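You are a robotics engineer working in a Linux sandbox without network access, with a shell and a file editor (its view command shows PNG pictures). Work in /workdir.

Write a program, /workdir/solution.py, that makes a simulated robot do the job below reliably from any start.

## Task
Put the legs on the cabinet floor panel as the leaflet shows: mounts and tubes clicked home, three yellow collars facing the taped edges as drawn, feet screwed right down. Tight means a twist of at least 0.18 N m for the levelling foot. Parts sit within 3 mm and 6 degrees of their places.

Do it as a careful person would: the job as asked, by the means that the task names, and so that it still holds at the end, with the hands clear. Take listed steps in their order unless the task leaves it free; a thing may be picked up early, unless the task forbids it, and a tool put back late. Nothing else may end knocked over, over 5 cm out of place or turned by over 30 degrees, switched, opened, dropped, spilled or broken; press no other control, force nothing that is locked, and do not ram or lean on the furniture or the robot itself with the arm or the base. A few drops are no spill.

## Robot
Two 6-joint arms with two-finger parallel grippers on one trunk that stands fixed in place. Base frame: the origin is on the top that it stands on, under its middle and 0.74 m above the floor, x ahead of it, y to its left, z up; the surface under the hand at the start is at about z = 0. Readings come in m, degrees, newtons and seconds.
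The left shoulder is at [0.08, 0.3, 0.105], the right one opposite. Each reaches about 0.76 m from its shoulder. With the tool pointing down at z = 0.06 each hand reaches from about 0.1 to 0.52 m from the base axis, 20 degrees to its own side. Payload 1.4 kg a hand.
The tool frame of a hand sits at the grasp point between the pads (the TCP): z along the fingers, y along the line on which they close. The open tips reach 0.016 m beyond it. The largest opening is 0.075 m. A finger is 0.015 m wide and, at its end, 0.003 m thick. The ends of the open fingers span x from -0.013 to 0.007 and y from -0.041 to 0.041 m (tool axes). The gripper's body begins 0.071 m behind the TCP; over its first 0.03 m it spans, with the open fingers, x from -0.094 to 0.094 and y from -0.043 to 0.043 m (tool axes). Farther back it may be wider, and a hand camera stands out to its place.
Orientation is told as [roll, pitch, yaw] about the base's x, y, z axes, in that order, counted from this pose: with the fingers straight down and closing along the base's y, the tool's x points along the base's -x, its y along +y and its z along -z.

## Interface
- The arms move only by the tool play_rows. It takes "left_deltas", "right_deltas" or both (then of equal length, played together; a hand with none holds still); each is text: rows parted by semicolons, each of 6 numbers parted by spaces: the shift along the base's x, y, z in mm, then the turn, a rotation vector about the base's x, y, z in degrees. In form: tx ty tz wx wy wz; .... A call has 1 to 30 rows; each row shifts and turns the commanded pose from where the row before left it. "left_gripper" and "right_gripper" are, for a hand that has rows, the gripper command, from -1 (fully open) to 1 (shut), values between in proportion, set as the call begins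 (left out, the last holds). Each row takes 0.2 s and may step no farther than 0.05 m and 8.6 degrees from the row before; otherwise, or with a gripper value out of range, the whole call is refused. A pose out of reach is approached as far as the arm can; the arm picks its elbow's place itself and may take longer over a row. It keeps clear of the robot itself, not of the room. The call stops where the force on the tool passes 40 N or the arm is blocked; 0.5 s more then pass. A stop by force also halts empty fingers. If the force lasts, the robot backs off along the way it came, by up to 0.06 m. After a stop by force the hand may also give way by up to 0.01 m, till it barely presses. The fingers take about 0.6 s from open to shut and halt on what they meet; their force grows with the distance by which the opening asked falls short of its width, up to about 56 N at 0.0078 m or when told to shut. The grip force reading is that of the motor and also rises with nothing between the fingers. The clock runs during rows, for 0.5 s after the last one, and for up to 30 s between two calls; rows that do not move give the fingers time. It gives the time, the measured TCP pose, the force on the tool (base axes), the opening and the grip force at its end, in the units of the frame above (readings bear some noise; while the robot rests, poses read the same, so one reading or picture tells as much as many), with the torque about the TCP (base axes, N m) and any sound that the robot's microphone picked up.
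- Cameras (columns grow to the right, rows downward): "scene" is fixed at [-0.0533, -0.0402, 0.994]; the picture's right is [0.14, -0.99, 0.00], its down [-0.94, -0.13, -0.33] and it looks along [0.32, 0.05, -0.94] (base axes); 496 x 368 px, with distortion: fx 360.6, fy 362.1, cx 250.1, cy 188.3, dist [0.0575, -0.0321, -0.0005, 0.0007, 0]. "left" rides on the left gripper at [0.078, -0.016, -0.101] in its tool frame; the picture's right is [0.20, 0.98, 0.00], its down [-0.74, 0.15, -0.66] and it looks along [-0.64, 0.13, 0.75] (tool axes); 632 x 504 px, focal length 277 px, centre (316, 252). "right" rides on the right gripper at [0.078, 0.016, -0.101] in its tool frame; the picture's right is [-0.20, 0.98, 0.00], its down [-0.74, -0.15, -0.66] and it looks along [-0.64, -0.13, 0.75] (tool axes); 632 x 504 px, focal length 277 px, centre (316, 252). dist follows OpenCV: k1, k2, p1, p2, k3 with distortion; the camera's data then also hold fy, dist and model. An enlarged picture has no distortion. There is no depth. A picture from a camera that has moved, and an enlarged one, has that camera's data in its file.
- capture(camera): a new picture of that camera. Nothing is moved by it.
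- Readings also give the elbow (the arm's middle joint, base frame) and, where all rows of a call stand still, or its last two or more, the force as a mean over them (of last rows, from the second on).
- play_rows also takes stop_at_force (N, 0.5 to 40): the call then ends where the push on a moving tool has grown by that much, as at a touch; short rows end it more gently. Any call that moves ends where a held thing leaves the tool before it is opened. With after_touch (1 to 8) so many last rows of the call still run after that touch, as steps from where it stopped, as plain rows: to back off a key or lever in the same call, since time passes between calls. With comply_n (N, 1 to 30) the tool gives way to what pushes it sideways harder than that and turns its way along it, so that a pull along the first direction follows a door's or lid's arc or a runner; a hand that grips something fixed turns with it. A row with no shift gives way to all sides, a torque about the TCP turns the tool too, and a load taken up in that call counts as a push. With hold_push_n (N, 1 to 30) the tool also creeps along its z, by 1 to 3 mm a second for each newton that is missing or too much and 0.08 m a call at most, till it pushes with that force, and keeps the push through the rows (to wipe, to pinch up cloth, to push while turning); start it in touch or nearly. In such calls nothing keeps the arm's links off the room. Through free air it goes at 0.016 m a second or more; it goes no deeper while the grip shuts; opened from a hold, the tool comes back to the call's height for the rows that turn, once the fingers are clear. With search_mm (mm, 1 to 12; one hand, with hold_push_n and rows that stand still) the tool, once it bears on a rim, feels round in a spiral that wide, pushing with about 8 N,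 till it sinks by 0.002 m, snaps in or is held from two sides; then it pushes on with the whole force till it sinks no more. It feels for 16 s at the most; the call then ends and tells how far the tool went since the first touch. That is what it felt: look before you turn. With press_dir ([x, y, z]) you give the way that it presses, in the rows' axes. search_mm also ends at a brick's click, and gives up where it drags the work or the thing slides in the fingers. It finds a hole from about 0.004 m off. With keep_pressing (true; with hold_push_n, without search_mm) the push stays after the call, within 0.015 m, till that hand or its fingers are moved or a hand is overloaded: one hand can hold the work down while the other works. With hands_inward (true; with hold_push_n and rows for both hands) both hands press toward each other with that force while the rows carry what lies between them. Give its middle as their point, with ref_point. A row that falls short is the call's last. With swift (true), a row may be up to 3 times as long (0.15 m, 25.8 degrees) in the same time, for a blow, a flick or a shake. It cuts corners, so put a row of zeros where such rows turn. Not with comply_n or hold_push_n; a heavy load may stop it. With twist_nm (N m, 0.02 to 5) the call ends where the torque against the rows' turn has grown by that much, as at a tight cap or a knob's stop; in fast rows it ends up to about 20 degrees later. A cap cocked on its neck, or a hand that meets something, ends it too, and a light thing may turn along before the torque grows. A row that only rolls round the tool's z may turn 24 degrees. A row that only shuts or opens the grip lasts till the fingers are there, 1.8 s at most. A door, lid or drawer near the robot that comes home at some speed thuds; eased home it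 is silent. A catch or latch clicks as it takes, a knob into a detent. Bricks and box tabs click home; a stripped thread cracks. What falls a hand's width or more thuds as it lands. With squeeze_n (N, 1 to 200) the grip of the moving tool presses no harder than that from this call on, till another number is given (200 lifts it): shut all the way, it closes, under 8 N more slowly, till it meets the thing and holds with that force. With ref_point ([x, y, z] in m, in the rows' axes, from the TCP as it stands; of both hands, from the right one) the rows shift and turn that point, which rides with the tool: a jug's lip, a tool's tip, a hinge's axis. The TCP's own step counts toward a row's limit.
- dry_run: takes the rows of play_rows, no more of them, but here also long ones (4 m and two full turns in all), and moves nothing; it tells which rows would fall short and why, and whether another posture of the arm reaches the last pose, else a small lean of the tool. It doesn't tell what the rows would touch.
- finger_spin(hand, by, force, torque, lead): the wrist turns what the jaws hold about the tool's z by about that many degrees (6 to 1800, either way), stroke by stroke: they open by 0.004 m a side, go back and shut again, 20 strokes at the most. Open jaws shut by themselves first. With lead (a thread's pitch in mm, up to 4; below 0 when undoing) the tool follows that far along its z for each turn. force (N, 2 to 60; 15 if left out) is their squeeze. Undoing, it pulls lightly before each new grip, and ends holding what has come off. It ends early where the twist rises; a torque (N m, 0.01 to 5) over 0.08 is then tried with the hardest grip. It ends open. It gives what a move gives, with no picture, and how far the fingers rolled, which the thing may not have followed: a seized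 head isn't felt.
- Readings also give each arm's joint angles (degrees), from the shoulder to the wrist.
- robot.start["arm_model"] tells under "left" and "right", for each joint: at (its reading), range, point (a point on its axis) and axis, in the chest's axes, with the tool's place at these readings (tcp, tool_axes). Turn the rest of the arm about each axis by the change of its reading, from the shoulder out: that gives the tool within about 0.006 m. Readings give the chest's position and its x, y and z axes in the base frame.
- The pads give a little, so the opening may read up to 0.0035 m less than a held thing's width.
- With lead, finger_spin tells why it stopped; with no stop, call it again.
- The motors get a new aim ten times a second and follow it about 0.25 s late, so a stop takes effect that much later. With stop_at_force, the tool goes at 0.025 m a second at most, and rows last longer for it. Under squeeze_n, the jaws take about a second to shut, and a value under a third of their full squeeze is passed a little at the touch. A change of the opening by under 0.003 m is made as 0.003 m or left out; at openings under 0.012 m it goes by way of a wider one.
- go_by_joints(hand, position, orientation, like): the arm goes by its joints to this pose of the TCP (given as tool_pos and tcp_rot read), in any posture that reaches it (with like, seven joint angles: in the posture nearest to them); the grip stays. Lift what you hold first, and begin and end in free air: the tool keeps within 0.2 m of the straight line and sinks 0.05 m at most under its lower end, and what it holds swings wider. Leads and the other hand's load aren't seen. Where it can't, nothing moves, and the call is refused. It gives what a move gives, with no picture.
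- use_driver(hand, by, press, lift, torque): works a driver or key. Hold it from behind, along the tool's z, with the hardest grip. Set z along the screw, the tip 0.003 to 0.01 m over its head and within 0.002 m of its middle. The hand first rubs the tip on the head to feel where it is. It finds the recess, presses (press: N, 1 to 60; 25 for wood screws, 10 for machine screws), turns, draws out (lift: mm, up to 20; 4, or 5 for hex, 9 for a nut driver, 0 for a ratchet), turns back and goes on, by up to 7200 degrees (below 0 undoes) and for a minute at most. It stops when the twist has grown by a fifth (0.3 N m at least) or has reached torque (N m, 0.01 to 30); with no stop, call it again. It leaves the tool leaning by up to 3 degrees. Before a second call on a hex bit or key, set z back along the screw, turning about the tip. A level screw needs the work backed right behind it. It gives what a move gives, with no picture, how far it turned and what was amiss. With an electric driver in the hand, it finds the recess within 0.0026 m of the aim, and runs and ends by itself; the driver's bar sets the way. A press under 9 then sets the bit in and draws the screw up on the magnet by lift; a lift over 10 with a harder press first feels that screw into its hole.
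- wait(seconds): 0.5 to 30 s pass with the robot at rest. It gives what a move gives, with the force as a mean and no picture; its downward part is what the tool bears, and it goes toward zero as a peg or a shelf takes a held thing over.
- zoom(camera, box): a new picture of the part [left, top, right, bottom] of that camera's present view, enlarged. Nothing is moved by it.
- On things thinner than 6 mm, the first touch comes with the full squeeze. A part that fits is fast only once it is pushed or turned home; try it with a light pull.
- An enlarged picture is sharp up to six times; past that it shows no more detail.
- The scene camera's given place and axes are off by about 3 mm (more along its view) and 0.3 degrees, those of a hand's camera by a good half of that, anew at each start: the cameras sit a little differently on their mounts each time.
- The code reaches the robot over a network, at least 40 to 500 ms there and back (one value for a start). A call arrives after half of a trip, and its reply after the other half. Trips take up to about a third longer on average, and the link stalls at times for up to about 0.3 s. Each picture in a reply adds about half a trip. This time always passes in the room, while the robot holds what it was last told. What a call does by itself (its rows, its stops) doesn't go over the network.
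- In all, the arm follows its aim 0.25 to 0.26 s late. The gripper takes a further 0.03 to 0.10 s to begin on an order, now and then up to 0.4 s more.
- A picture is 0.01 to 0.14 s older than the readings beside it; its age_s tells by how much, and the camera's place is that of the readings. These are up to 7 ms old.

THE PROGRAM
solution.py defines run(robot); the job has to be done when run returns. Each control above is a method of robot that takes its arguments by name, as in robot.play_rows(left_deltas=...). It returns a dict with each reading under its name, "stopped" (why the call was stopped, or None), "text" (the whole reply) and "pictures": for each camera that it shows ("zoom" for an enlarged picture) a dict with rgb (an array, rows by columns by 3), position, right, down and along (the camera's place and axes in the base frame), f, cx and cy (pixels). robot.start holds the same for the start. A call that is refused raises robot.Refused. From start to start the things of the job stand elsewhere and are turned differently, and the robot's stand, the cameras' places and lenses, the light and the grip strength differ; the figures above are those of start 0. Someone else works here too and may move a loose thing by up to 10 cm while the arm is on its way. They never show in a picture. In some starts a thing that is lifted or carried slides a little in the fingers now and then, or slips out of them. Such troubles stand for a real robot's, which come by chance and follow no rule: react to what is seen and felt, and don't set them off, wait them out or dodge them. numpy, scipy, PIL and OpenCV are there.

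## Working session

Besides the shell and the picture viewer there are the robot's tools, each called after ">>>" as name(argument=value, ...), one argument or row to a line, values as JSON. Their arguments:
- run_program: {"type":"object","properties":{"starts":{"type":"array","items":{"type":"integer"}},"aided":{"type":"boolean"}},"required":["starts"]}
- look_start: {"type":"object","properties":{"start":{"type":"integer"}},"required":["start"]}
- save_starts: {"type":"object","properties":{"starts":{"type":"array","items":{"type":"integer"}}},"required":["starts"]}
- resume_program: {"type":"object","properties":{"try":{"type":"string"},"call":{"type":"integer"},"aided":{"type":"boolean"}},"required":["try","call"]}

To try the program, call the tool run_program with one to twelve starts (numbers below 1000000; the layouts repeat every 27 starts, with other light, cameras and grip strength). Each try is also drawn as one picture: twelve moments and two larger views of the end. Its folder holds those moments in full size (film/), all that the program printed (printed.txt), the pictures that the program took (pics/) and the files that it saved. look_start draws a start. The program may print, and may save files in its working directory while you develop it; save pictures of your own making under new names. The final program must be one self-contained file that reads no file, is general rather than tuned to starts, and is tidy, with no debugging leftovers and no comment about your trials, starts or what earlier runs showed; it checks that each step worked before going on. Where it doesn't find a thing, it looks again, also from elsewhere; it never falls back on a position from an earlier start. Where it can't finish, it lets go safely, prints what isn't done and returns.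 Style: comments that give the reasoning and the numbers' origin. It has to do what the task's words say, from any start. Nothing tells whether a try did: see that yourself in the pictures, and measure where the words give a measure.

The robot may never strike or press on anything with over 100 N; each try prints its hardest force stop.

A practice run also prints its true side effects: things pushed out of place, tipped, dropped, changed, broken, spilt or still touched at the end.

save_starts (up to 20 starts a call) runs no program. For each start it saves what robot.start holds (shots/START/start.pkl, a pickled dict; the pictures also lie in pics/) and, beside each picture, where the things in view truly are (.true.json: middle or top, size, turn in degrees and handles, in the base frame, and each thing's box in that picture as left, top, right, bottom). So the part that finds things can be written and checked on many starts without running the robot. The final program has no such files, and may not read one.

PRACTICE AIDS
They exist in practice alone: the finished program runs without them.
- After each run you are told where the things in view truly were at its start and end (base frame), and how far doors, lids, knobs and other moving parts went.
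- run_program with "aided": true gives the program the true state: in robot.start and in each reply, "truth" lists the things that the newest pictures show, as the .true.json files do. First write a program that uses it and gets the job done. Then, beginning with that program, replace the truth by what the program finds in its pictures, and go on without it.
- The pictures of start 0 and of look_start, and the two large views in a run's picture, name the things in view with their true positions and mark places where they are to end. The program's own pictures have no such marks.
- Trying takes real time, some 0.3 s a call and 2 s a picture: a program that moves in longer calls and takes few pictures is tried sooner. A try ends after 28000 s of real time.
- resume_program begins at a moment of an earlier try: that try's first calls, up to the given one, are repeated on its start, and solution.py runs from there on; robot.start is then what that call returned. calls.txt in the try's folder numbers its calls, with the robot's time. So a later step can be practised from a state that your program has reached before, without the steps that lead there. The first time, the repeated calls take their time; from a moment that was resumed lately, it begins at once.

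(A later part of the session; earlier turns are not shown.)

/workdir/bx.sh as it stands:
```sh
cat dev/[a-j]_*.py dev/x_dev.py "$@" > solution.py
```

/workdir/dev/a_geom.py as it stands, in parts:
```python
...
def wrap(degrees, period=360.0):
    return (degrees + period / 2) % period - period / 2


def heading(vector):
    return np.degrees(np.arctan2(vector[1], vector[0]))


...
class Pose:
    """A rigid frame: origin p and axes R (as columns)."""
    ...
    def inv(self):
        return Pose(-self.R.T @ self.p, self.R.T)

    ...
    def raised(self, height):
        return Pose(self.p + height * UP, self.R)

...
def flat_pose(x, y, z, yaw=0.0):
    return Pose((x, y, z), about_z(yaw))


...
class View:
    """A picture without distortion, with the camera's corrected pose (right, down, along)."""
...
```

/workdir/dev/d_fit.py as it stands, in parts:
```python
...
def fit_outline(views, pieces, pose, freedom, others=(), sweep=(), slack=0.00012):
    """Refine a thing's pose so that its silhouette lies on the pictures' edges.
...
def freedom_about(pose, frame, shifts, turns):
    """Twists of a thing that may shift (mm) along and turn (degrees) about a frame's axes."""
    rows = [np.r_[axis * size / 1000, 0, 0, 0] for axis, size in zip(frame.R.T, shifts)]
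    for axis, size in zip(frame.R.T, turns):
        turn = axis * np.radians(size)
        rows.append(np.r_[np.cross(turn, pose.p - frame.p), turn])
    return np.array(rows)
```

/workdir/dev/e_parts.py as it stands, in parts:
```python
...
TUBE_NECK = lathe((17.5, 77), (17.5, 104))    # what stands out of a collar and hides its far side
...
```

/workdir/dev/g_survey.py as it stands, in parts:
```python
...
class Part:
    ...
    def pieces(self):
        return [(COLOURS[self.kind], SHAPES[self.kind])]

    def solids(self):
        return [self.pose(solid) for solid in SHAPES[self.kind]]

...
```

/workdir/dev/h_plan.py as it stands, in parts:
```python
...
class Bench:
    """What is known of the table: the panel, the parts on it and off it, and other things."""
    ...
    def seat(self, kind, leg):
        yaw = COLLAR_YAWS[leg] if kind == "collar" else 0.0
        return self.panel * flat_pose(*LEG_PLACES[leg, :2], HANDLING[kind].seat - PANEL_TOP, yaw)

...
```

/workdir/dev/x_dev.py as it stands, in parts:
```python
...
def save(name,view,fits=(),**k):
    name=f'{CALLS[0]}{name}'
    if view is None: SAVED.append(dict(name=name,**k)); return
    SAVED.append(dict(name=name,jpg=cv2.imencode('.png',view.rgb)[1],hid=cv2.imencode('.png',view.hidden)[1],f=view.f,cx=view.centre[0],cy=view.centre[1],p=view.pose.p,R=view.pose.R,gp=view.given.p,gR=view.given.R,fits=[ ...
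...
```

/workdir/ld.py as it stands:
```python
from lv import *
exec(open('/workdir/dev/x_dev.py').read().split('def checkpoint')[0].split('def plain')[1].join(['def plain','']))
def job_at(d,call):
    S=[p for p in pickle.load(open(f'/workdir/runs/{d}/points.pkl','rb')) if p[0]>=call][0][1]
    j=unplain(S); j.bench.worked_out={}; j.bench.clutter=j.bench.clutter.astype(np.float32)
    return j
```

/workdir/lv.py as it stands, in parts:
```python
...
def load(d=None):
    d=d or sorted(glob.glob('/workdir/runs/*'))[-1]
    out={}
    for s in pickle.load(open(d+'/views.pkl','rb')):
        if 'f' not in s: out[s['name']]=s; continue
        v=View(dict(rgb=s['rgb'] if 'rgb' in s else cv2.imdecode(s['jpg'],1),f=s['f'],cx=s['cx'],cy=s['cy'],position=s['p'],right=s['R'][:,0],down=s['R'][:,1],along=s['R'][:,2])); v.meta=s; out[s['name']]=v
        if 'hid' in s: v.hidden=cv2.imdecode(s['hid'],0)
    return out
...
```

```bash
cd /workdir && cat dev/f_arm.py; cat t32.py t33.py
```

```text
STILL = np.zeros(6)
FULL_GAP = 0.075
# Joint stiffness (N m a radian), measured by pressing the shut fingers on the panel.
STIFFNESS = np.array([80.0, 80.0, 80.0, 10.0, 10.0, 10.0])
# Balls round the left hand that the robot keeps off its own body, fitted to what dry_run allows:
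# the middle (x, y, z) and how far it stays from the upper arm, the stand and the base plate.
HAND_BALLS = np.array([[74, -17, -102, 55, 79, 55], [83, -20, -184, 80, 109, 75],    # the camera and its stalk
                       [3, -61, -58, 51, 74, 44], [1, 61, -55, 51, 74, 44],          # the fingers' roots
                       [-63, -40, -63, 73, 97, 66], [-48, 43, -59, 68, 92, 56],      # the body
                       [-29, -2, -15, 96, 99, 76]]) / 1000                           # the tips


def row_of(twist):
    return " ".join(f"{value:.3f}" for value in np.r_[1000 * twist[:3], np.degrees(twist[3:])])


class Trouble(Exception):
    """A step didn't go as planned."""


class Moved(Trouble):
    """Something isn't where it was last seen."""


class Link:
    """Passes calls on to the robot and counts the catches that are heard to take and to let go."""

    def __init__(self, robot):
        self.robot, self.clicks = robot, 0

    def call(self, control, **arguments):
        try:
            reply = getattr(self.robot, control)(**arguments)
        except self.robot.Refused as refusal:
            raise Trouble(f"{control} was refused: {refusal}") from refusal
        heard = re.findall(r"[a-z]+", str(reply.get("heard", "")))
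        self.clicks += heard.count("snap") - heard.count("pop")
        return reply

    def enlarged(self, camera, whole, points, least):
        """An enlarged picture round these points; whole is a plain view with the camera's present pose."""
        pixels = whole.project(points)
        low, high = np.clip(pixels.min(0), 0, whole.size), np.clip(pixels.max(0), 0, whole.size)
        half = whole.size / 2 * np.clip(1.1 * ((high - low) / whole.size).max(), least, 1.0)
        middle = np.clip((low + high) / 2, half, whole.size - half)
        box = [int(round(edge)) for edge in np.r_[middle - half, middle + half]]
        return self.call("zoom", camera=camera, box=box)["pictures"]["zoom"]


class Arm:
    """One arm. Its pose is the true one as far as known: the reading with the learnt errors."""

    def __init__(self, link, side, start):
        self.link, self.side = link, side
        self.outward = 1 if side == "left" else -1
        self.kin = Kinematics(start["arm_model"][side], np.array(start["chest position"]))
        self.q = np.radians(start[side + "_joint angles"])[JOINTS]
        self.direction = np.zeros(6)      # the side of its backlash that each joint lies on
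        self.part = self.hold = None      # the part in the fingers, and its pose in the tool's frame
        self.wound = 0.0                  # the force (N) with which it is commanded to bear down
        self.opening = FULL_GAP           # the gap at which the fingers last stood open
        self.note(start)
        self.lens = View(start["pictures"][side])
        self.lens_place = self.read.inv() * self.lens.given

    def note(self, reply):
        self.reply = reply
        q = np.radians(reply[self.side + "_joint angles"])[JOINTS]
        self.direction = np.clip(self.direction + (q - self.q) / np.radians(0.15), -1, 1)
        self.q = q
        turn = Rotation.from_euler("xyz", reply[self.side + "_tcp_rot"], degrees=True).as_matrix()
        self.read = Pose(reply[self.side + "_tool_pos"], turn @ TOOL_DOWN)
        self.fix = self.kin.correction(q, self.direction)
        self.pose = self.fix * self.read * self.kin.jaws
        self.force = np.array(reply[self.side + "_contact_force"])
        self.torque = np.array(reply[self.side + "_ft_torque"])
        self.gap = reply[self.side + "_finger_gap"]
        if self.part:
            self.part.pose = self.pose * self.hold

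    def posture(self):
        q = self.kin.inverse(self.read)
        return self.q if q is None else q

    def play(self, twists, gap=None, **options):
        """Play twists (m, radians) as rows, cut to the allowed length; False if twist_nm ended them."""
        rows = []
        for twist in twists:
            pieces = int(max(norm(twist[:3]) / 0.045, norm(twist[3:]) / 0.14)) + 1
            rows += [row_of(twist / pieces)] * pieces
        if gap is not None:
            options[self.side + "_gripper"] = float(np.clip(1 - 2 * gap / FULL_GAP, -1, 1))
            self.opening = gap or self.opening
        for first in range(0, len(rows), 30):
            self.note(self.link.call("play_rows", **{self.side + "_deltas": ";".join(rows[first:first + 30])}, **options))
            stopped = self.reply.get("stopped")
            if stopped:    # the robot then takes the measured pose as the commanded one
                self.wound = 0.0
            if stopped and "twist_nm" in options and "torque" in stopped:
                return False
            if stopped:
                raise Trouble(stopped)
        return True

    def grip(self, gap, squeeze=200):
        self.play([STILL], gap, squeeze_n=squeeze)

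    def twists_through(self, postures):
        poses = [self.kin.forward(q)[0] for q in postures]
        return [a.twist_to(b) for a, b in zip(poses, poses[1:])]

    def follow(self, postures, gap=None):
        """Go through joint postures. Rows are relative, so the arm's present sag is carried along."""
        if postures:
            self.play(self.twists_through([self.posture()] + postures) + [STILL], gap)

    def would_reach(self, pose, rise):
        """Whether the robot, which keeps clear of itself, would come down on a pose from rise (m) above it."""
        stops = [self.posture(), self.within_reach(pose.raised(rise + 0.06)), self.kin.solve(pose.raised(rise)), self.kin.solve(pose)]
        if any(q is None for q in stops):
            return False
        path = stops[:1] + [q for a, b, count in zip(stops, stops[1:], (12, 3, 2)) for q in np.linspace(a, b, count + 1)[1:]]
        reply = self.link.call("dry_run", **{self.side + "_deltas": ";".join(map(row_of, self.twists_through(path)))})
        short = re.search(r"fall short: row ([\d, ]+)", reply["text"])
        return not short or max(map(int, re.findall(r"\d+", short[1]))) < 15

    def line(self, pose, step=0.012):
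        """Go straight to a pose that is near."""
        end = self.kin.solve(pose)
        if self.kin.margin(end) < -1:
            raise Trouble("a pose is out of reach")
        # The reading's error changes along the way, but over a short line it changes evenly.
        whole = self.read.twist_to(self.kin.correction(end, self.direction).inv() * pose * self.kin.jaws.inv())
        count = int(max(norm(whole[:3]) / step, norm(whole[3:]) / 0.08)) + 1
        self.play([whole / count] * count + [STILL])

    def miss(self, pose):
        """How far (m) the tool is from a pose; a turn counts as at 0.1 m from the TCP."""
        twist = self.pose.twist_to(pose)
        return max(norm(twist[:3]), 0.1 * norm(twist[3:]))

    def settle(self, pose, tolerance=0.001, tries=4, off_centre=1.0):
        """Friction leaves each move about 1 mm off, so correct until it happens to be close.

        off_centre (m) is a limit of its own along the line on which the fingers close."""
        for _ in range(tries):
            if self.miss(pose) < tolerance and abs((pose.p - self.pose.p) @ pose.R[:, 1]) < off_centre:
                break
            self.line(pose)
            if norm(self.force) > 12:    # more than the joints' friction
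                break
        if self.miss(pose) > tolerance + 0.004:
            log('   held up', _, self.pose.twist_to(pose) * np.repeat([1000, 57.3], 3), self.force, np.degrees(self.q), self.reply['text'][-200:])
            raise Trouble(f"the {self.side} hand is held up {1000 * self.miss(pose):.0f} mm short")

    def shift(self, height):
        rows = int(abs(height) / 0.004) + 1
        self.play([np.r_[height / rows * UP, 0, 0, 0]] * rows + [STILL])

    def sink(self, most, lowest=0.0):
        """Go down until the tool bears on something or is at the lowest height; returns the length commanded.

        The first step is the longest, since friction swallows some 5 mm of it."""
        done, step = 0.0, 0.009
        while done < most + 0.01 and self.pose.p[2] > lowest:
            before = self.pose.p[2]
            self.shift(-step)
            done += step
            if self.force[2] > 4.5 or (done > 0.01 and step > 0.004 > 0.0015 > before - self.pose.p[2] and self.force[2] > 2):
                break
            step = 0.0025 if lowest else 0.005
        return done

    def bearing(self, q, point, force):
        """What to command so that, at posture q, the tool bears straight down at a point.

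        Soft joints would tip the tool and let it skid, so each joint is commanded past its
        place by just what the force will bend it back."""
        lever = point - self.kin.true_pose(q).p
        return q + force * self.kin.jacobian(q).T @ np.r_[-UP, np.cross(lever, -UP)] / STIFFNESS

    def bear(self, point, force, gap=None):
        """Change the force with which the tool bears down at a point."""
        q, forces = self.posture(), np.linspace(self.wound, force, int(abs(force - self.wound) / 7) + 3)
        self.wound = force
        self.play(self.twists_through([self.bearing(q, point, each) for each in forces]) + [STILL], gap)

    def strength(self, q, point, wanted):
        """How much of a wanted force (N) the arm can bear down with at posture q.

        The robot counts an arm as blocked once its command lies 0.15 m from where it is."""
        for force in range(wanted, 0, -4):
            aim = self.bearing(q, point, force)
            if self.kin.margin(aim) > 0 and norm(self.kin.forward(aim)[0].p - point) < 0.15 and self.own_clearance(aim) > 0:
                return force
        return 0

    def press(self, point, done):
        """Press at a point, ever harder, until done(), nearly at the 40 N stop, or as hard as the arm can."""
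        with contextlib.suppress(Trouble):
            while not done() and self.force[2] < 35 and self.wound < 55:
                self.bear(point, self.wound + np.clip((37 - self.force[2]) / 3, 1.5, 8))
                log('      press', round(self.wound), self.force, round(1000 * self.pose.p[2], 1), self.link.clicks)
                if "out of reach" in self.reply["text"]:
                    break
        # It stays bearing a little: a pull would undo the catch.
        self.bear(point, np.clip(self.wound - self.force[2] + 4, 0, self.wound))
        self.wound = 0.0

    def orbit(self, point, degrees, drop=0.0, **options):
        """Turn the tool about the upright through a point, bearing down as before; False if twist_nm ended it."""
        shares = np.linspace(0, 1, int(abs(degrees) / 7) + 2)
        postures = [self.kin.solve(self.pose.turned_about(point, about_z(degrees * share)).raised(-drop * share))
                    for share in shares]
        if min(map(self.kin.margin, postures)) < -1:
            raise Trouble("a turn is out of reach")
        return self.play(self.twists_through([self.bearing(q, point, self.wound) for q in postures]) + [STILL], **options)

    def azimuth(self, point):
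        return heading(np.asarray(point) - self.kin.base)

    def own_clearance(self, q):
        """How far (m) a posture is from those at which the robot stops short of its own body."""
        tool, _, at = self.kin.forward(q)
        balls = tool(HAND_BALLS[:, :3] * [1, self.outward, 1])
        upper, lifted = (at[2] - at[1]) / norm(at[2] - at[1]), balls - at[1]
        standing = np.abs(balls - self.kin.base * [1, 1, 0])
        gaps = np.array([lifted - upper * np.maximum(lifted @ upper, 0)[:, None], np.maximum(standing - [0, 0, 0.081], 0),
                         np.maximum(standing - [0.016, 0.09, 0.021], 0)])
        return (np.linalg.norm(gaps, axis=2) - HAND_BALLS[:, 3:].T).min()

    def within_reach(self, pose, margin=4.0):
        """The posture for a pose, with as little extra lean away from the shoulder as it takes."""
        across = about_z(self.azimuth(pose.p))[:, 1]
        for extra in range(0, 61, 3):
            leaning = pose.turned_about(pose.p, rot(-across * np.radians(extra)))
            if self.kin.margin(self.kin.inverse(leaning)) > margin - 6:
                q = self.kin.solve(leaning)
                if self.kin.margin(q) > margin:
                    return q
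        return None

    def between(self, start, end):
        """Postures from start to end, evenly by the joints, in steps of 5 degrees or 25 mm."""
        if end is None:
            raise Trouble("a pose is out of reach")
        distance = norm(self.kin.forward(start)[0].p - self.kin.forward(end)[0].p)
        count = int(max(np.degrees(np.abs(end - start).max()) / 5, distance / 0.025)) + 1
        return [start + (end - start) * (i + 1) / count for i in range(count)]

    def look(self, points=None):
        """A picture from the hand's camera, enlarged round the points if any are given."""
        # The pose that comes with a picture strays by up to 1 mm from the hand's reading. The
        # reading is used instead, so that what is seen is measured exactly from the fingers.
        given = self.read * self.lens_place
        self.lens.pose = self.fix * given * self.kin.camera_seat()
        view = View(self.link.call("capture", camera=self.side)["pictures"][self.side] if points is None
                    else self.link.enlarged(self.side, self.lens, points, 0.4))
        view.given, view.pose = given, self.lens.pose
        view.hidden = cover(view, self.hand(), 3)
        return view

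    def hand(self):
        return [self.pose(solid) for solid in hand_solids(self.gap + 0.001)]

    def links(self):
        """Rough solids round the whole arm, which is 0.1 m thick at most, to mask it in pictures."""
        at = self.fix(self.kin.forward(self.q)[2])
        joints = [self.kin.base * [1, 1, 0], at[1], at[2], at[3], at[4], self.pose([-0.04, 0, -0.11]),
                  self.pose(self.lens_place.p)]
        ball = lathe((30, -50), (55, -20), (55, 20), (30, 50))[::4]
        # The forearm is cranked: it begins 0.06 m beside the elbow's axis.
        balls = [joint + ball * (1.8 if i == 2 else 1.0) for i, joint in enumerate(joints)]
        return [np.vstack(pair) for pair in zip(balls, balls[1:])] + self.hand()
from ld import *
D=[]
for d in sorted(glob.glob('runs/046_*'))+sorted(glob.glob('runs/04[0-5]_*')):
    try: V=load(d)
    except Exception: continue
    T={}
    for l in open(d+'/log.txt'):
        m=re.match(r'\s+true (\d+) plinth collar (\d) \[(.*)\]',l)
        if m: T.setdefault(int(m[2]),[]).append((int(m[1]),float(m[3].split()[-1])))
    feet=[(int(n.split('f')[0]),v.meta['fits'][0][1]) for n,v in V.items() if 'fitted' in n and len(v.meta['fits'][0][0])==2 and v.meta['fits'][0][1][2]>.09]
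    for n,v in V.items():
        if 'fitted' in n and len(v.meta['fits'][0][0])>10:
            c=int(n.split('f')[0]); pv=V.get(f'{c}panel')
            if pv is None: continue
            panel=Pose(*pv.meta['fits'][0][1:]); P=Pose(*v.meta['fits'][0][1:])
            leg=int(np.argmin(np.linalg.norm((panel(LEG_PLACES)-P.p)[:,:2],axis=1)))
            tr=[y for k,y in T.get(leg,[]) if k<=c]
            if not tr: continue
            foot=[(k,p) for k,p in feet if c-25<k<c and norm((p-P.p)[:2])<.01]
            v.meta={}; D.append((d[5:],c,leg,v,panel,bool(foot),tr[-1]-COLLAR_YAWS[leg]))
pickle.dump([(d,c,leg,dict(rgb=v.rgb,f=v.f,cx=v.centre[0],cy=v.centre[1],position=v.pose.p,right=v.pose.R[:,0],down=v.pose.R[:,1],along=v.pose.R[:,2]),v.hidden,p.p,p.R,f,t) for d,c,leg,v,p,f,t in D],open('/tmp/collars.pkl','wb')); print(len(D))
from ld import *
D=pickle.load(open('/tmp/collars.pkl','rb')); R=[]
for d,c,leg,pic,hid,p,Rm,foot,true in D:
    v=View(pic); v.hidden=hid; b=Bench(Pose(p,Rm)); seat=b.seat('collar',leg)
    off=wrap(heading(seat.p-v.pose.p)-seat.yaw)
    others=[b.seat('tube',leg)(TUBE_NECK)]+(Part('foot',b.seat('foot',leg)).solids() if foot else [])
    row=[]
    for sh,sw,sl in (((.5,.5,3),(2,5),.0002),((1,1,1),(0,1,5),.0002),((1,1,3),(0,1,2,5),.0002),((1,1,1),(0,1,5),.0004)):
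        pose,share,_=fit_outline([v],Part('collar',seat).pieces(),seat,freedom_about(seat,seat,sh,(.6,.6,7)),others,sw,sl)
        o=seat.inv()*pose; row+=[o.yaw-true,share,1000*o.p[2]]
    R.append([abs(off),foot,leg,true]+row)
R=np.array(R); np.save('/tmp/R.npy',R)
for lo,hi in ((0,12),(12,30),(30,50),(50,65),(65,180)):
    S=R[(R[:,0]>=lo)&(R[:,0]<hi)]
    if len(S): print(lo,hi,len(S),' | '.join(f"rms {np.sqrt(np.mean(np.clip(S[:,k],-5,5)**2)):.1f} max {abs(S[:,k]).max():.1f} sh {S[:,k+1].mean():.2f} min {S[:,k+1].min():.2f} z {S[:,k+2].mean():.1f}" for k in (4,7,10,13)))
```

```bash
cd /workdir && cat > t34.py <<'EOF'
from ld import *
D=pickle.load(open('/tmp/collars.pkl','rb')); R=[]
for d,c,leg,pic,hid,p,Rm,foot,true in D:
    v=View(pic); v.hidden=hid; b=Bench(Pose(p,Rm)); seat=b.seat('collar',leg)
    off=wrap(heading(seat.p-v.pose.p)-seat.yaw)
    others=[b.seat('tube',leg)(TUBE_NECK)]+(Part('foot',b.seat('foot',leg)).solids() if foot else [])
    row=[]
    for sh,sw,sl,dz,dy in (((.5,.5,3),(2,5),.0004,0,0),((.7,.7,2),(2,5),.0004,0,0),((.7,.7,2),(2,5),.0004,-.005,0),((.7,.7,2),(2,5),.0004,0,12),((.7,.7,2),(2,5),.0004,0,35)):
        st=seat.raised(dz)*flat_pose(0,0,0,dy)
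        pose,share,_=fit_outline([v],Part('collar',st).pieces(),st,freedom_about(st,st,sh,(.6,.6,7)),others,sw,sl)
        o=seat.inv()*pose; row+=[o.yaw-true,share,1000*o.p[2]]
    R.append([abs(off),foot,leg,true]+row)
R=np.array(R); np.save('/tmp/R.npy',R)
for lo,hi in ((0,12),(12,30),(30,50),(50,65),(65,180)):
    S=R[(R[:,0]>=lo)&(R[:,0]<hi)]
    if len(S): print(lo,hi,len(S),'\n  '+'\n  '.join(f"rms {np.sqrt(np.mean(np.clip(S[:,k],-5,5)**2)):.1f} max {abs(S[:,k]).max():.1f} sh {S[:,k+1].mean():.2f} min {S[:,k+1].min():.2f} max {S[:,k+1].max():.2f} z {S[:,k+2].mean():.1f} sd {S[:,k+2].std():.1f} max {S[:,k+2].max():.1f}" for k in (4,7,10,13,16)))
EOF
sh bx.sh; time python3 t34.py
```

```text
0 12 16 
  rms 1.2 max 2.1 sh 0.86 min 0.72 max 0.98 z -2.4 sd 1.2 max -0.9
  rms 1.1 max 2.3 sh 0.87 min 0.70 max 1.00 z -2.3 sd 0.9 max -1.1
  rms 1.0 max 2.0 sh 0.87 min 0.71 max 0.96 z -3.5 sd 1.0 max -1.9
  rms 1.2 max 2.0 sh 0.87 min 0.71 max 1.00 z -2.2 sd 0.9 max -1.0
  rms 3.9 max 35.8 sh 0.67 min 0.38 max 0.94 z -1.5 sd 0.7 max 0.3
12 30 29 
  rms 1.7 max 4.2 sh 0.86 min 0.68 max 0.98 z -1.1 sd 1.1 max 0.5
  rms 2.0 max 4.8 sh 0.87 min 0.67 max 0.98 z -1.0 sd 0.9 max 0.6
  rms 1.7 max 4.2 sh 0.88 min 0.66 max 0.98 z -2.3 sd 1.1 max -0.4
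  rms 1.8 max 4.1 sh 0.88 min 0.66 max 0.99 z -1.1 sd 0.8 max 0.5
  rms 3.4 max 53.0 sh 0.78 min 0.33 max 0.97 z -1.1 sd 0.9 max 0.8
30 50 16 
  rms 0.7 max 1.6 sh 0.82 min 0.72 max 0.98 z -1.2 sd 1.1 max 0.9
  rms 0.8 max 1.7 sh 0.82 min 0.72 max 0.98 z -1.4 sd 1.1 max 0.9
  rms 0.8 max 1.9 sh 0.82 min 0.71 max 0.98 z -2.5 sd 1.2 max -0.0
  rms 0.8 max 1.9 sh 0.82 min 0.72 max 0.99 z -1.4 sd 1.1 max 0.9
  rms 2.6 max 26.0 sh 0.78 min 0.60 max 0.95 z -1.2 sd 0.8 max 0.2
50 65 20 
  rms 1.6 max 3.2 sh 0.87 min 0.77 max 0.95 z -0.7 sd 0.9 max 0.3
  rms 1.6 max 3.3 sh 0.87 min 0.78 max 0.95 z -0.8 sd 0.6 max 0.0
  rms 1.6 max 2.9 sh 0.88 min 0.78 max 0.94 z -1.9 sd 0.8 max -0.9
  rms 1.5 max 2.8 sh 0.87 min 0.77 max 0.94 z -0.9 sd 0.8 max -0.0
  rms 3.6 max 60.0 sh 0.71 min 0.40 max 0.93 z -0.8 sd 1.0 max 0.7
65 180 80 
  rms 1.5 max 5.3 sh 0.86 min 0.50 max 1.00 z -0.4 sd 1.0 max 2.1
  rms 1.5 max 4.6 sh 0.87 min 0.50 max 1.00 z -0.4 sd 0.9 max 1.5
  rms 1.7 max 5.6 sh 0.85 min 0.50 max 0.99 z -1.6 sd 0.9 max 0.5
  rms 1.7 max 10.0 sh 0.87 min 0.50 max 1.00 z -0.4 sd 0.9 max 1.3
  rms 3.7 max 29.9 sh 0.77 min 0.39 max 1.00 z -0.4 sd 0.9 max 1.4
real	0m8.474s
user	0m8.221s
sys	0m0.404s
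```

```bash
cd /workdir && cat dev/h_plan.py
```

```text
# How each kind is held and where it goes. Lengths in m, from the part's origin or the table.
#   grasp: the TCP's height on the part; the fingertips, 0.016 beyond it, then clear what is below.
#   opening: about 0.01 a side more than its width.   width: what the fingers read on it.
#   period: its symmetry (degrees).   seat: its height when home.
#   entry: how far above home it meets the rim that it goes into.
#   push: the force (N) that the arm should be good for there; catches take 17 to 28 N.
Handling = collections.namedtuple("Handling", "grasp opening width period seat entry push")
HANDLING = {
    "mount": Handling(0.035, 0.062, 0.0422, 90, 0.009, 0.009, 32),
    "tube": Handling(0.092, 0.054, 0.0343, 10, 0.022, 0.022, 32),
    "collar": Handling(0.0195, 0.062, 0.0415, 360, 0.084, 0.042, 8),
    "foot": Handling(0.036, 0.072, 0.0525, 10, 0.1, 0.026, 16),
}
# As the leaflet draws it: the two collars at the FRONT tape face it, the far one at the END tape faces that.
COLLAR_YAWS = {0: 90.0, 2: 0.0, 3: 0.0}
LEANS, TURNS = (-42, -35, -28, -21, -14, -7, 0, 8, 15, 20, 25, 30, 35, 42, 50), range(0, 360, 10)    # of a grasp, in degrees
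# A fallen part is held where it is widest, a tube near either end: the heights on its axis, and the turns on it.
RIGHTING_GRIPS = {"mount": ((0.011,), (0, 90, 180, 270)), "tube": ((0.085, 0.035), TURNS), "foot": ((0.03,), TURNS),
                  "collar": ((0.009,), (-20, -10, 0, 10, 20, 90, 160, 170, 180, 190, 200, 270))}
HOVER = 0.04      # from this far above its grasp the open fingers clear any part's top
# (x, y, radius, top) of the arms' shoulders, the camera's pole and its foot.
ROBOT_POSTS = [(0.06, 0.3, 0.035, 0.12), (0.06, -0.3, 0.035, 0.12), (0, 0, 0.025, 1.0), (0, 0, 0.048, 0.06)]

Move = collections.namedtuple("Move", "cost arm part grasp goal leg")


def filled(box):
    """Points at most 15 mm apart throughout a solid with two rings of four corners."""
    corners = box[[0, 1, 3, 2, 4, 5, 7, 6]].reshape(2, 2, 2, 3)
    for axis in range(3):
        low, high = np.take(corners, 0, axis), np.take(corners, 1, axis)
        corners = np.linspace(low, high, int(np.linalg.norm(high - low, axis=-1).max() / 0.015) + 2, axis=axis)
    return corners.reshape(-1, 3)


def hand_points(arm, gap):
    """The fingers, the gripper's body, the wrist and the camera, in the tool's frame."""
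    wrist, camera = prism(rectangle(-35, 35, -35, 35), -190, -130), prism(rectangle(-19, 19, -19, 19), -34, 4)
    return np.vstack([filled(box) for box in hand_solids(gap) + [wrist, arm.lens_place(camera)]])


def posts_of(part):
    """Upright cylinders (x, y, radius, top) that hold a part."""
    if part.fallen:
        top, tube = np.vstack(part.solids())[:, 2].max(), part.kind == "tube"
        middles = part.pose(np.outer(np.linspace(0.013, 0.091, 5), UP)) if tube else [part.middle()]
        return [(x, y, 0.022 if tube else 0.032, top) for x, y, _ in middles]
    x, y, _ = part.middle()
    base, top = part.pose.p[2], part.pose.p[2] + HEIGHTS[part.kind]
    return {"mount": [(x, y, 0.036, base + 0.013), (x, y, 0.023, top)], "tube": [(x, y, 0.021, top)],
            "collar": [(x, y, 0.03, top)], "foot": [(x, y, 0.027, top)]}[part.kind]


def opening_for(part):
    return 0.072 if part.fallen and part.kind != "tube" else HANDLING[part.kind].opening


def shortfall(have, want, unit):
    return (max(want - have, 0.0) / unit) ** 2


class Bench:
    """What is known of the table: the panel, the parts on it and off it, and other things."""

    def __init__(self, panel):
        self.panel = panel
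        self.fitted = [{} for _ in LEG_PLACES]    # for each leg, kind: its height and turn, as a pose in its seat's frame
        self.loose = []
        self.clutter = np.zeros((len(MAP_X), len(MAP_Y)))
        self.edge = 0.4       # the y at which the table ends on the left; the arm's base plate reaches so far
        self.setbacks = []    # (arm's side, tool pose, cost) of stances that didn't work
        self.worked_out = {}  # the costs of stances, kept for the present step

    def seat(self, kind, leg):
        yaw = COLLAR_YAWS[leg] if kind == "collar" else 0.0
        return self.panel * flat_pose(*LEG_PLACES[leg, :2], HANDLING[kind].seat - PANEL_TOP, yaw)

    def height(self, kind, leg):
        """How far (m) a fitted part stands above its seat."""
        return self.fitted[leg][kind].p[2]

    def pose_of(self, kind, leg):
        return self.seat(kind, leg) * self.fitted[leg][kind]

    def open_legs(self, kind):
        return [leg for leg in (COLLAR_YAWS if kind == "collar" else range(4)) if kind not in self.fitted[leg]]

    def fitted_parts(self, but_leg=None):
        return [Part(kind, self.pose_of(kind, leg)) for leg, parts in enumerate(self.fitted) if leg != but_leg for kind in parts]

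    def pieces(self):
        """The panel with all that is fitted to it, as pieces in its own frame, from the back to the front."""
        solids = {"black": [], "yellow": []}
        for leg, parts in enumerate(self.fitted):
            if not parts:
                solids["black"] += [prism(circle(1000 * HOLE_RADIUS, *1000 * hole[:2]), 0, 0) for hole in HOLES[4 * leg:4 * leg + 4]]
            for kind in parts:    # a mount's pegs are out of sight
                pose = self.panel.inv() * self.pose_of(kind, leg)
                solids[COLOURS[kind]] += [pose(solid) for solid in SHAPES[kind][:2 if kind == "mount" else None]]
        return [("white", [PANEL_FACE])] + [piece for piece in solids.items() if piece[1]]

    def posts(self, but_part=None, but_leg=None):
        parts = [part for part in self.loose if part is not but_part] + self.fitted_parts(but_leg)
        return np.array(ROBOT_POSTS + [post for part in parts for post in posts_of(part)])

    def clearance(self, points, posts, floor_weight=1.0):
        """How far (m) the points stay from what is known, and how far above what may be there."""
        aside = np.hypot(points[:, 0, None] - posts[:, 0], points[:, 1, None] - posts[:, 1]) - posts[:, 2]
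        local = self.panel.inv()(points)
        known = min(np.maximum(aside, points[:, 2, None] - posts[:, 3]).min(), floor_weight * points[:, 2].min(),
                    np.maximum(np.abs(local[:, :2]).max(1) - PANEL_SHAPE.max(), floor_weight * local[:, 2]).min())
        cells = np.clip(np.round((points[:, :2] - [MAP_X[0], MAP_Y[0]]) / CELL).astype(int), 0, np.array(self.clutter.shape) - 1)
        heights = self.clutter[cells[:, 0], cells[:, 1]]
        return known, np.where(heights > 0, points[:, 2] - heights, 1.0).min()

    def side_room(self, arm, q, points):
        """How far (m) an arm and its hand's points stay from what may stand 0.035 m beside the table."""
        tool, _, at = arm.kin.forward(q)
        return self.edge + 0.035 - max(at[2:5, 1].max() + 0.055, tool(points)[:, 1].max())

    def stance_cost(self, arm, pose, rise, points, posts, push=0):
        """How awkward it is to push (N) with the tool at a pose and to work up to rise above it; inf if it can't be."""
        # The top is tried a little farther out, to leave room for corrections.
        top = pose.raised(rise).shifted(about_z(arm.azimuth(pose.p)) @ [0.008, 0, 0])
        if min(arm.kin.margin(arm.kin.inverse(end)) for end in (top, pose)) < -5:
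            return np.inf
        # Heights over the table are known better than distances aside, and a touch there is harmless.
        known, unknown = self.clearance(pose(points), posts, floor_weight=5.0)
        if known < 0.002:
            return np.inf
        low = arm.kin.solve(pose)
        margin = min(arm.kin.margin(low), arm.kin.margin(arm.kin.solve(top)))
        own, room = (arm.own_clearance(low), self.side_room(arm, low, points)) if margin > 2 else (-1.0, -1.0)
        if min(own, room) < 0:
            return np.inf
        # The other arm stands at the mirror image of this one's stand, and the robot keeps the fingers' roots 0.11 m from it.
        other = np.linalg.norm((pose(HAND_BALLS[2:6, :3]) - arm.kin.base * [1, -1, 1])[:, :2], axis=1).min()
        return (shortfall(margin, 10, 6) + shortfall(own, 0.014, 0.005) + shortfall(other, 0.125, 0.02)
                + shortfall(room, 0.03, 0.01) + shortfall(known, 0.013, 0.005) + min(shortfall(unknown, 0.005, 0.01), 8.0)
                + (shortfall(arm.strength(low, pose.p, push), push, push / 5) if push else 0.0))

    def regret(self, arm, pose):
        """What a stance costs for being like those that didn't work; from 25 on it is ruled out."""
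        cost = sum(weight * np.exp(-(norm(pose.twist_to(tried)[3:]) / 0.15) ** 2)
                   for side, tried, weight in self.setbacks if side == arm.side and norm(pose.p - tried.p) < 0.015)
        return cost if cost < 25 else np.inf

    def stances(self, arms, kind, pose, rise, posts, push=0):
        """Costs of holding a part at a pose, by arm, lean and turn on the part."""
        key = (kind, pose.p.tobytes(), pose.R.tobytes(), rise, posts.tobytes(), push)
        if key not in self.worked_out:
            costs = self.worked_out[key] = np.full((len(arms), len(LEANS), len(TURNS)), np.inf)
            for a, arm in enumerate(arms):
                points = hand_points(arm, HANDLING[kind].opening)
                for k, turn in enumerate(TURNS if norm(pose.p - arm.kin.base) < 0.68 else ()):
                    askew = abs(wrap(pose.yaw + turn - arm.azimuth(pose.p)))
                    for b, lean in enumerate(LEANS if askew < 115 else ()):
                        cost = self.stance_cost(arm, pose * grasp_on(kind, turn, lean), rise, points, posts, push)
                        costs[a, b, k] = cost + (lean / 35) ** 2 + (askew / 80) ** 2
        costs = self.worked_out[key].copy()
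        if any(norm((pose.p - tried.p)[:2]) < 0.015 for _, tried, _ in self.setbacks):
            for a, b, k in np.argwhere(np.isfinite(costs)):
                costs[a, b, k] += self.regret(arms[a], pose * grasp_on(kind, TURNS[k], LEANS[b]))
        return costs

    def resting_places(self, part):
        """Where a part could be set down on the way: on the panel between the legs, or on bare mat."""
        places = [self.panel([x, y, 0]) for x in (-0.08, -0.04, 0, 0.04) for y in (-0.08, -0.04, 0, 0.04, 0.08)
                  if min(abs(x), abs(y)) < 0.02]
        places += [self.panel([x, y, -PANEL_TOP]) for x in np.arange(-0.13, 0.1, 0.06) for y in (-0.19, 0.19)]
        places += [self.panel([-0.19, y, -PANEL_TOP]) for y in (-0.1, -0.05, 0, 0.05)]
        here = part.ground().p
        places += [here + about_z(way) @ [far, 0, 0] for far, way in ((0, 0), (0.04, 0), (0.05, -45), (0.05, 45), (0.08, -20))
                   if here[2] < (0.01 if far else 0.02)]
        ring, posts = np.c_[circle(0.038, count=12), np.full(12, 0.01)], self.posts(part)
        return [place for place in places if min(self.clearance(place + ring, posts, 5.0)) > 0.003]

    def resting_poses(self, part, lie):
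        """The poses in which a part could be set down in some lie."""
        poses = [flat_pose(*place, yaw) * tipped(part.kind, *lie) for place in self.resting_places(part) for yaw in range(0, 360, 20)]
        corners, posts = np.vstack(SHAPES[part.kind])[::5], self.posts(part)
        return [pose for pose in poses if min(self.clearance(pose(corners) + 0.004 * UP, posts, 5.0)) > 0.003]

    def righting_move(self, arms, part):
        """The best move toward standing a fallen part up, or None.

        The hand tips it back about the line on which the fingers close. Where the arm can't lean
        that far, it first lays the part down in a place and direction in which it can."""
        kind, spin, posts = part.kind, part.lie[1], self.posts(part)
        (heights, turns), points = RIGHTING_GRIPS[kind], {arm: hand_points(arm, opening_for(part)) for arm in arms}
        lying, righted = self.resting_poses(part, part.lie), self.resting_poses(part, (FALLEN[kind][part.lie], spin))
        grips = list(itertools.product(arms, heights, range(-180, 180, 9)))

        def cost(pose, grip, turn):
            arm, tool = grip[0], pose * righting_grasp(kind, turn, *grip[1:])
            askew = abs(wrap(heading(tool.R[:, 1]) - 90 - arm.azimuth(tool.p)))
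            if tool.R[2, 2] > -0.3 or abs(tool.R[2, 1]) > 0.45 or askew > 115:
                return np.inf
            return (self.stance_cost(arm, tool, HOVER, points[arm], posts) + self.regret(arm, tool)
                    + (1 + tool.R[2, 2]) * 2 + (3 * tool.R[2, 1]) ** 2 + (askew / 80) ** 2)

        @functools.lru_cache(None)
        def costs(upright, grip, side):
            return np.array([cost(pose, grip, side) for pose in (righted if upright else lying)])

        # It is set down with the pads upright, so the spin that the grasp had on it goes into the goal.
        sides = [10 * round(side / 10) for side in (-spin, 180 - spin)]
        takes = [(cost(part.pose, grip, turn), grip, turn, side) for grip in grips for turn in turns for side in sides
                 if abs(wrap(turn - side, HANDLING[kind].period)) <= 20]
        takes, best = [take for take in takes if np.isfinite(take[0])], Move(np.inf, *[None] * 5)
        for upright, goals in ((True, righted), (False, lying)):
            if best.cost < 9.0 or not (takes and righted and lying):
                break
            onward = 0.0 if upright else 2.0 + np.min([costs(False, grip, side) + costs(True, grip, side).min()
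                                                       for grip in grips for side in sides
                                                       if np.isfinite(costs(True, grip, side).min())] or [np.inf], axis=0)
            for take, grip, turn, side in takes:
                total = take + costs(upright, grip, side) + onward
                if total.min() < best.cost:
                    best = Move(total.min(), grip[0], part, righting_grasp(kind, turn, *grip[1:]),
                                goals[total.argmin()] * flat_pose(0, 0, 0, side - turn), None)
        return best if best.arm else None

    def next_move(self, arms, kind):
        """The best move toward fitting the parts of a kind, or None. Standing ones go first, which makes room."""
        fallen = (self.righting_move(arms, part) for part in self.loose if part.kind == kind and part.fallen)
        return self.fitting_move(arms, kind) or next(filter(None, fallen), None)

    def fitting_move(self, arms, kind):
        """The best move toward fitting the standing parts of a kind, or None."""
        handling = HANDLING[kind]
        parts, legs = [part for part in self.loose if part.kind == kind and not part.fallen], self.open_legs(kind)
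        takes = [self.stances(arms, kind, part.pose, HOVER, self.posts(part)) for part in parts]
        puts = [self.stances(arms, kind, self.seat(kind, leg), handling.entry + 0.012, self.posts(but_leg=leg), handling.push)
                for leg in legs]

        def move(take, put, part, goal, leg):
            cost, (a, b, turn, more) = cheapest(take, put, kind)
            return Move(cost, arms[a], part, grasp_on(kind, turn, LEANS[b]), goal * flat_pose(0, 0, 0, more), leg)

        direct = {(i, j): move(takes[i], puts[j], parts[i], self.seat(kind, leg), leg)
                  for i in range(len(parts)) for j, leg in enumerate(legs)}
        if not direct:
            return None
        # Parts are dealt to legs so that few need a second move, and the easiest goes first.
        count = min(len(parts), len(legs))
        deals = [list(zip(some, order)) for some in itertools.combinations(range(len(parts)), count)
                 for order in itertools.permutations(range(len(legs)), count)]
        deal = min(deals, key=lambda pairs: sum(min(direct[pair].cost, 9.0) for pair in pairs))
        best = min((direct[pair] for pair in deal), key=lambda found: found.cost)
        if best.cost > 5.0:    # else no two moves would be better
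            for i, j in deal:
                for place in self.resting_places(parts[i]):
                    rests = self.stances(arms, kind, Pose(place), HOVER, self.posts(parts[i]))
                    for yaw in range(0, handling.period, 10):
                        rest = np.roll(rests, -yaw // 10, axis=2)
                        first = move(takes[i], rest, parts[i], flat_pose(*place, yaw), None)
                        cost = first.cost + cheapest(rest, puts[j], kind)[0] + 2.0
                        if cost < best.cost:
                            best = first._replace(cost=cost)
                if best.cost < 8.0:
                    break
        return best if np.isfinite(best.cost) else None

    def route(self, arm, goal, points, posts, height):
        """Postures up, across and down to a pose, as near to a height (m) as keeps the arm and the points clear."""
        def column(pose, start):
            postures = [start]
            for above in np.arange(0.02, 0.3 - pose.p[2], 0.02):
                posture = arm.within_reach(pose.raised(above))
                if posture is None:
                    break
                postures.append(posture)
            return postures

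        end = arm.within_reach(goal, 1.0)
        if end is None:
            return None
        up, down, best = column(arm.pose, arm.posture()), column(goal, end), (np.inf, None)
        least_room = min(self.side_room(arm, up[0], points), 0.0) - 0.005
        for level in np.r_[height:0.3:0.02, height - 0.02:0.06:-0.02]:
            rise, fall = (postures[:max(round((level - pose.p[2]) / 0.02), 0) + 1]
                          for postures, pose in ((up, arm.pose), (down, goal)))
            across = arm.between(rise[-1], fall[-1])
            # On the way the arm trails and sags by up to 0.015 m.
            gaps = [self.clearance(arm.kin.true_pose(q)(points), posts) for q in across]
            room = min(self.side_room(arm, q, points) for q in rise + across + fall)
            risk = shortfall(room, 0.025, 0.008) + max(shortfall(known, 0.03, 0.01) + min(shortfall(unknown, 0.02, 0.02), 4)
                                                       for known, unknown in gaps)
            cost = risk + 3 * abs(level - height) + (level < height)
            if cost < best[0] and min(known for known, _ in gaps) > 0 and room > least_room:
                best = (cost, (rise[1:], across, fall[-2::-1] if len(fall) > 1 else []))
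            if risk < 0.05:
                break
        return best[1]


def over_rib(kind, turn):
    """A mount has ribs on its diagonals, up to 0.012 m below its rim."""
    return kind == "mount" and abs(wrap(turn, 90)) > 10


def grasp_on(kind, turn, lean):
    """The tool's pose in the part's frame.

    The tool leans back only close to its own stand; there it keeps farther out by gripping with the tips."""
    out = 0.012 * np.sin(np.radians(-lean)) if lean < 0 and kind == "mount" else 0.0
    return tool_pose(about_z(turn) @ [out, 0, HANDLING[kind].grasp + 0.006 * over_rib(kind, turn)], turn, lean)


@functools.lru_cache(None)
def righting_grasp(kind, turn, height, lean):
    """The tool's pose in a fallen part's frame. The tips reach only 0.006 m past the axis, to clear the table."""
    middle = -0.0067 if kind == "collar" and turn % 180 == 90 else 0.0    # between its plate and its tips
    return tool_pose((middle, 0, height), turn, lean) * Pose((0, 0, -0.01))


@functools.lru_cache
def grasp_costs(kind):
    """Costs by lean and turn of the grasp itself: a shallow one over a rib, or fingers near a collar's plate."""
    if kind != "collar":
        return np.array([[2.0 * over_rib(kind, turn) for turn in TURNS] for _ in LEANS])
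    costs = np.full((len(LEANS), len(TURNS)), np.inf)
    for (b, lean), (k, turn) in itertools.product(enumerate(LEANS), enumerate(TURNS)):
        # What of the plate stands out beyond the ring must pass before, behind or under the fingers.
        x, y, z = 1000 * grasp_on(kind, turn, lean).inv()(filled(COLLAR_PLATE)).T
        cuts, fronts, backs, _ = FINGER_CUTS.T
        gap = np.max([np.interp(z, cuts, fronts) - x, x - np.interp(z, cuts, backs), z - cuts[-1]], axis=0)[abs(y) > 21].min(initial=20)
        if abs(wrap(turn, 180)) <= 30 and gap > 4:    # turned farther, a pad would meet the ring's gap
            costs[b, k] = shortfall(gap, 9, 3)
    return costs


def cheapest(take, put, kind):
    """The least cost of one grasp at both ends, and its arm, lean, turn and the part's extra turn."""
    extras, take = range(0, 360, HANDLING[kind].period), take + grasp_costs(kind)
    costs = np.array([take + np.roll(put, -extra // 10, axis=2) for extra in extras])
    e, a, b, k = np.unravel_index(costs.argmin(), costs.shape)
    return costs.min(), (a, b, TURNS[k], extras[e])
```

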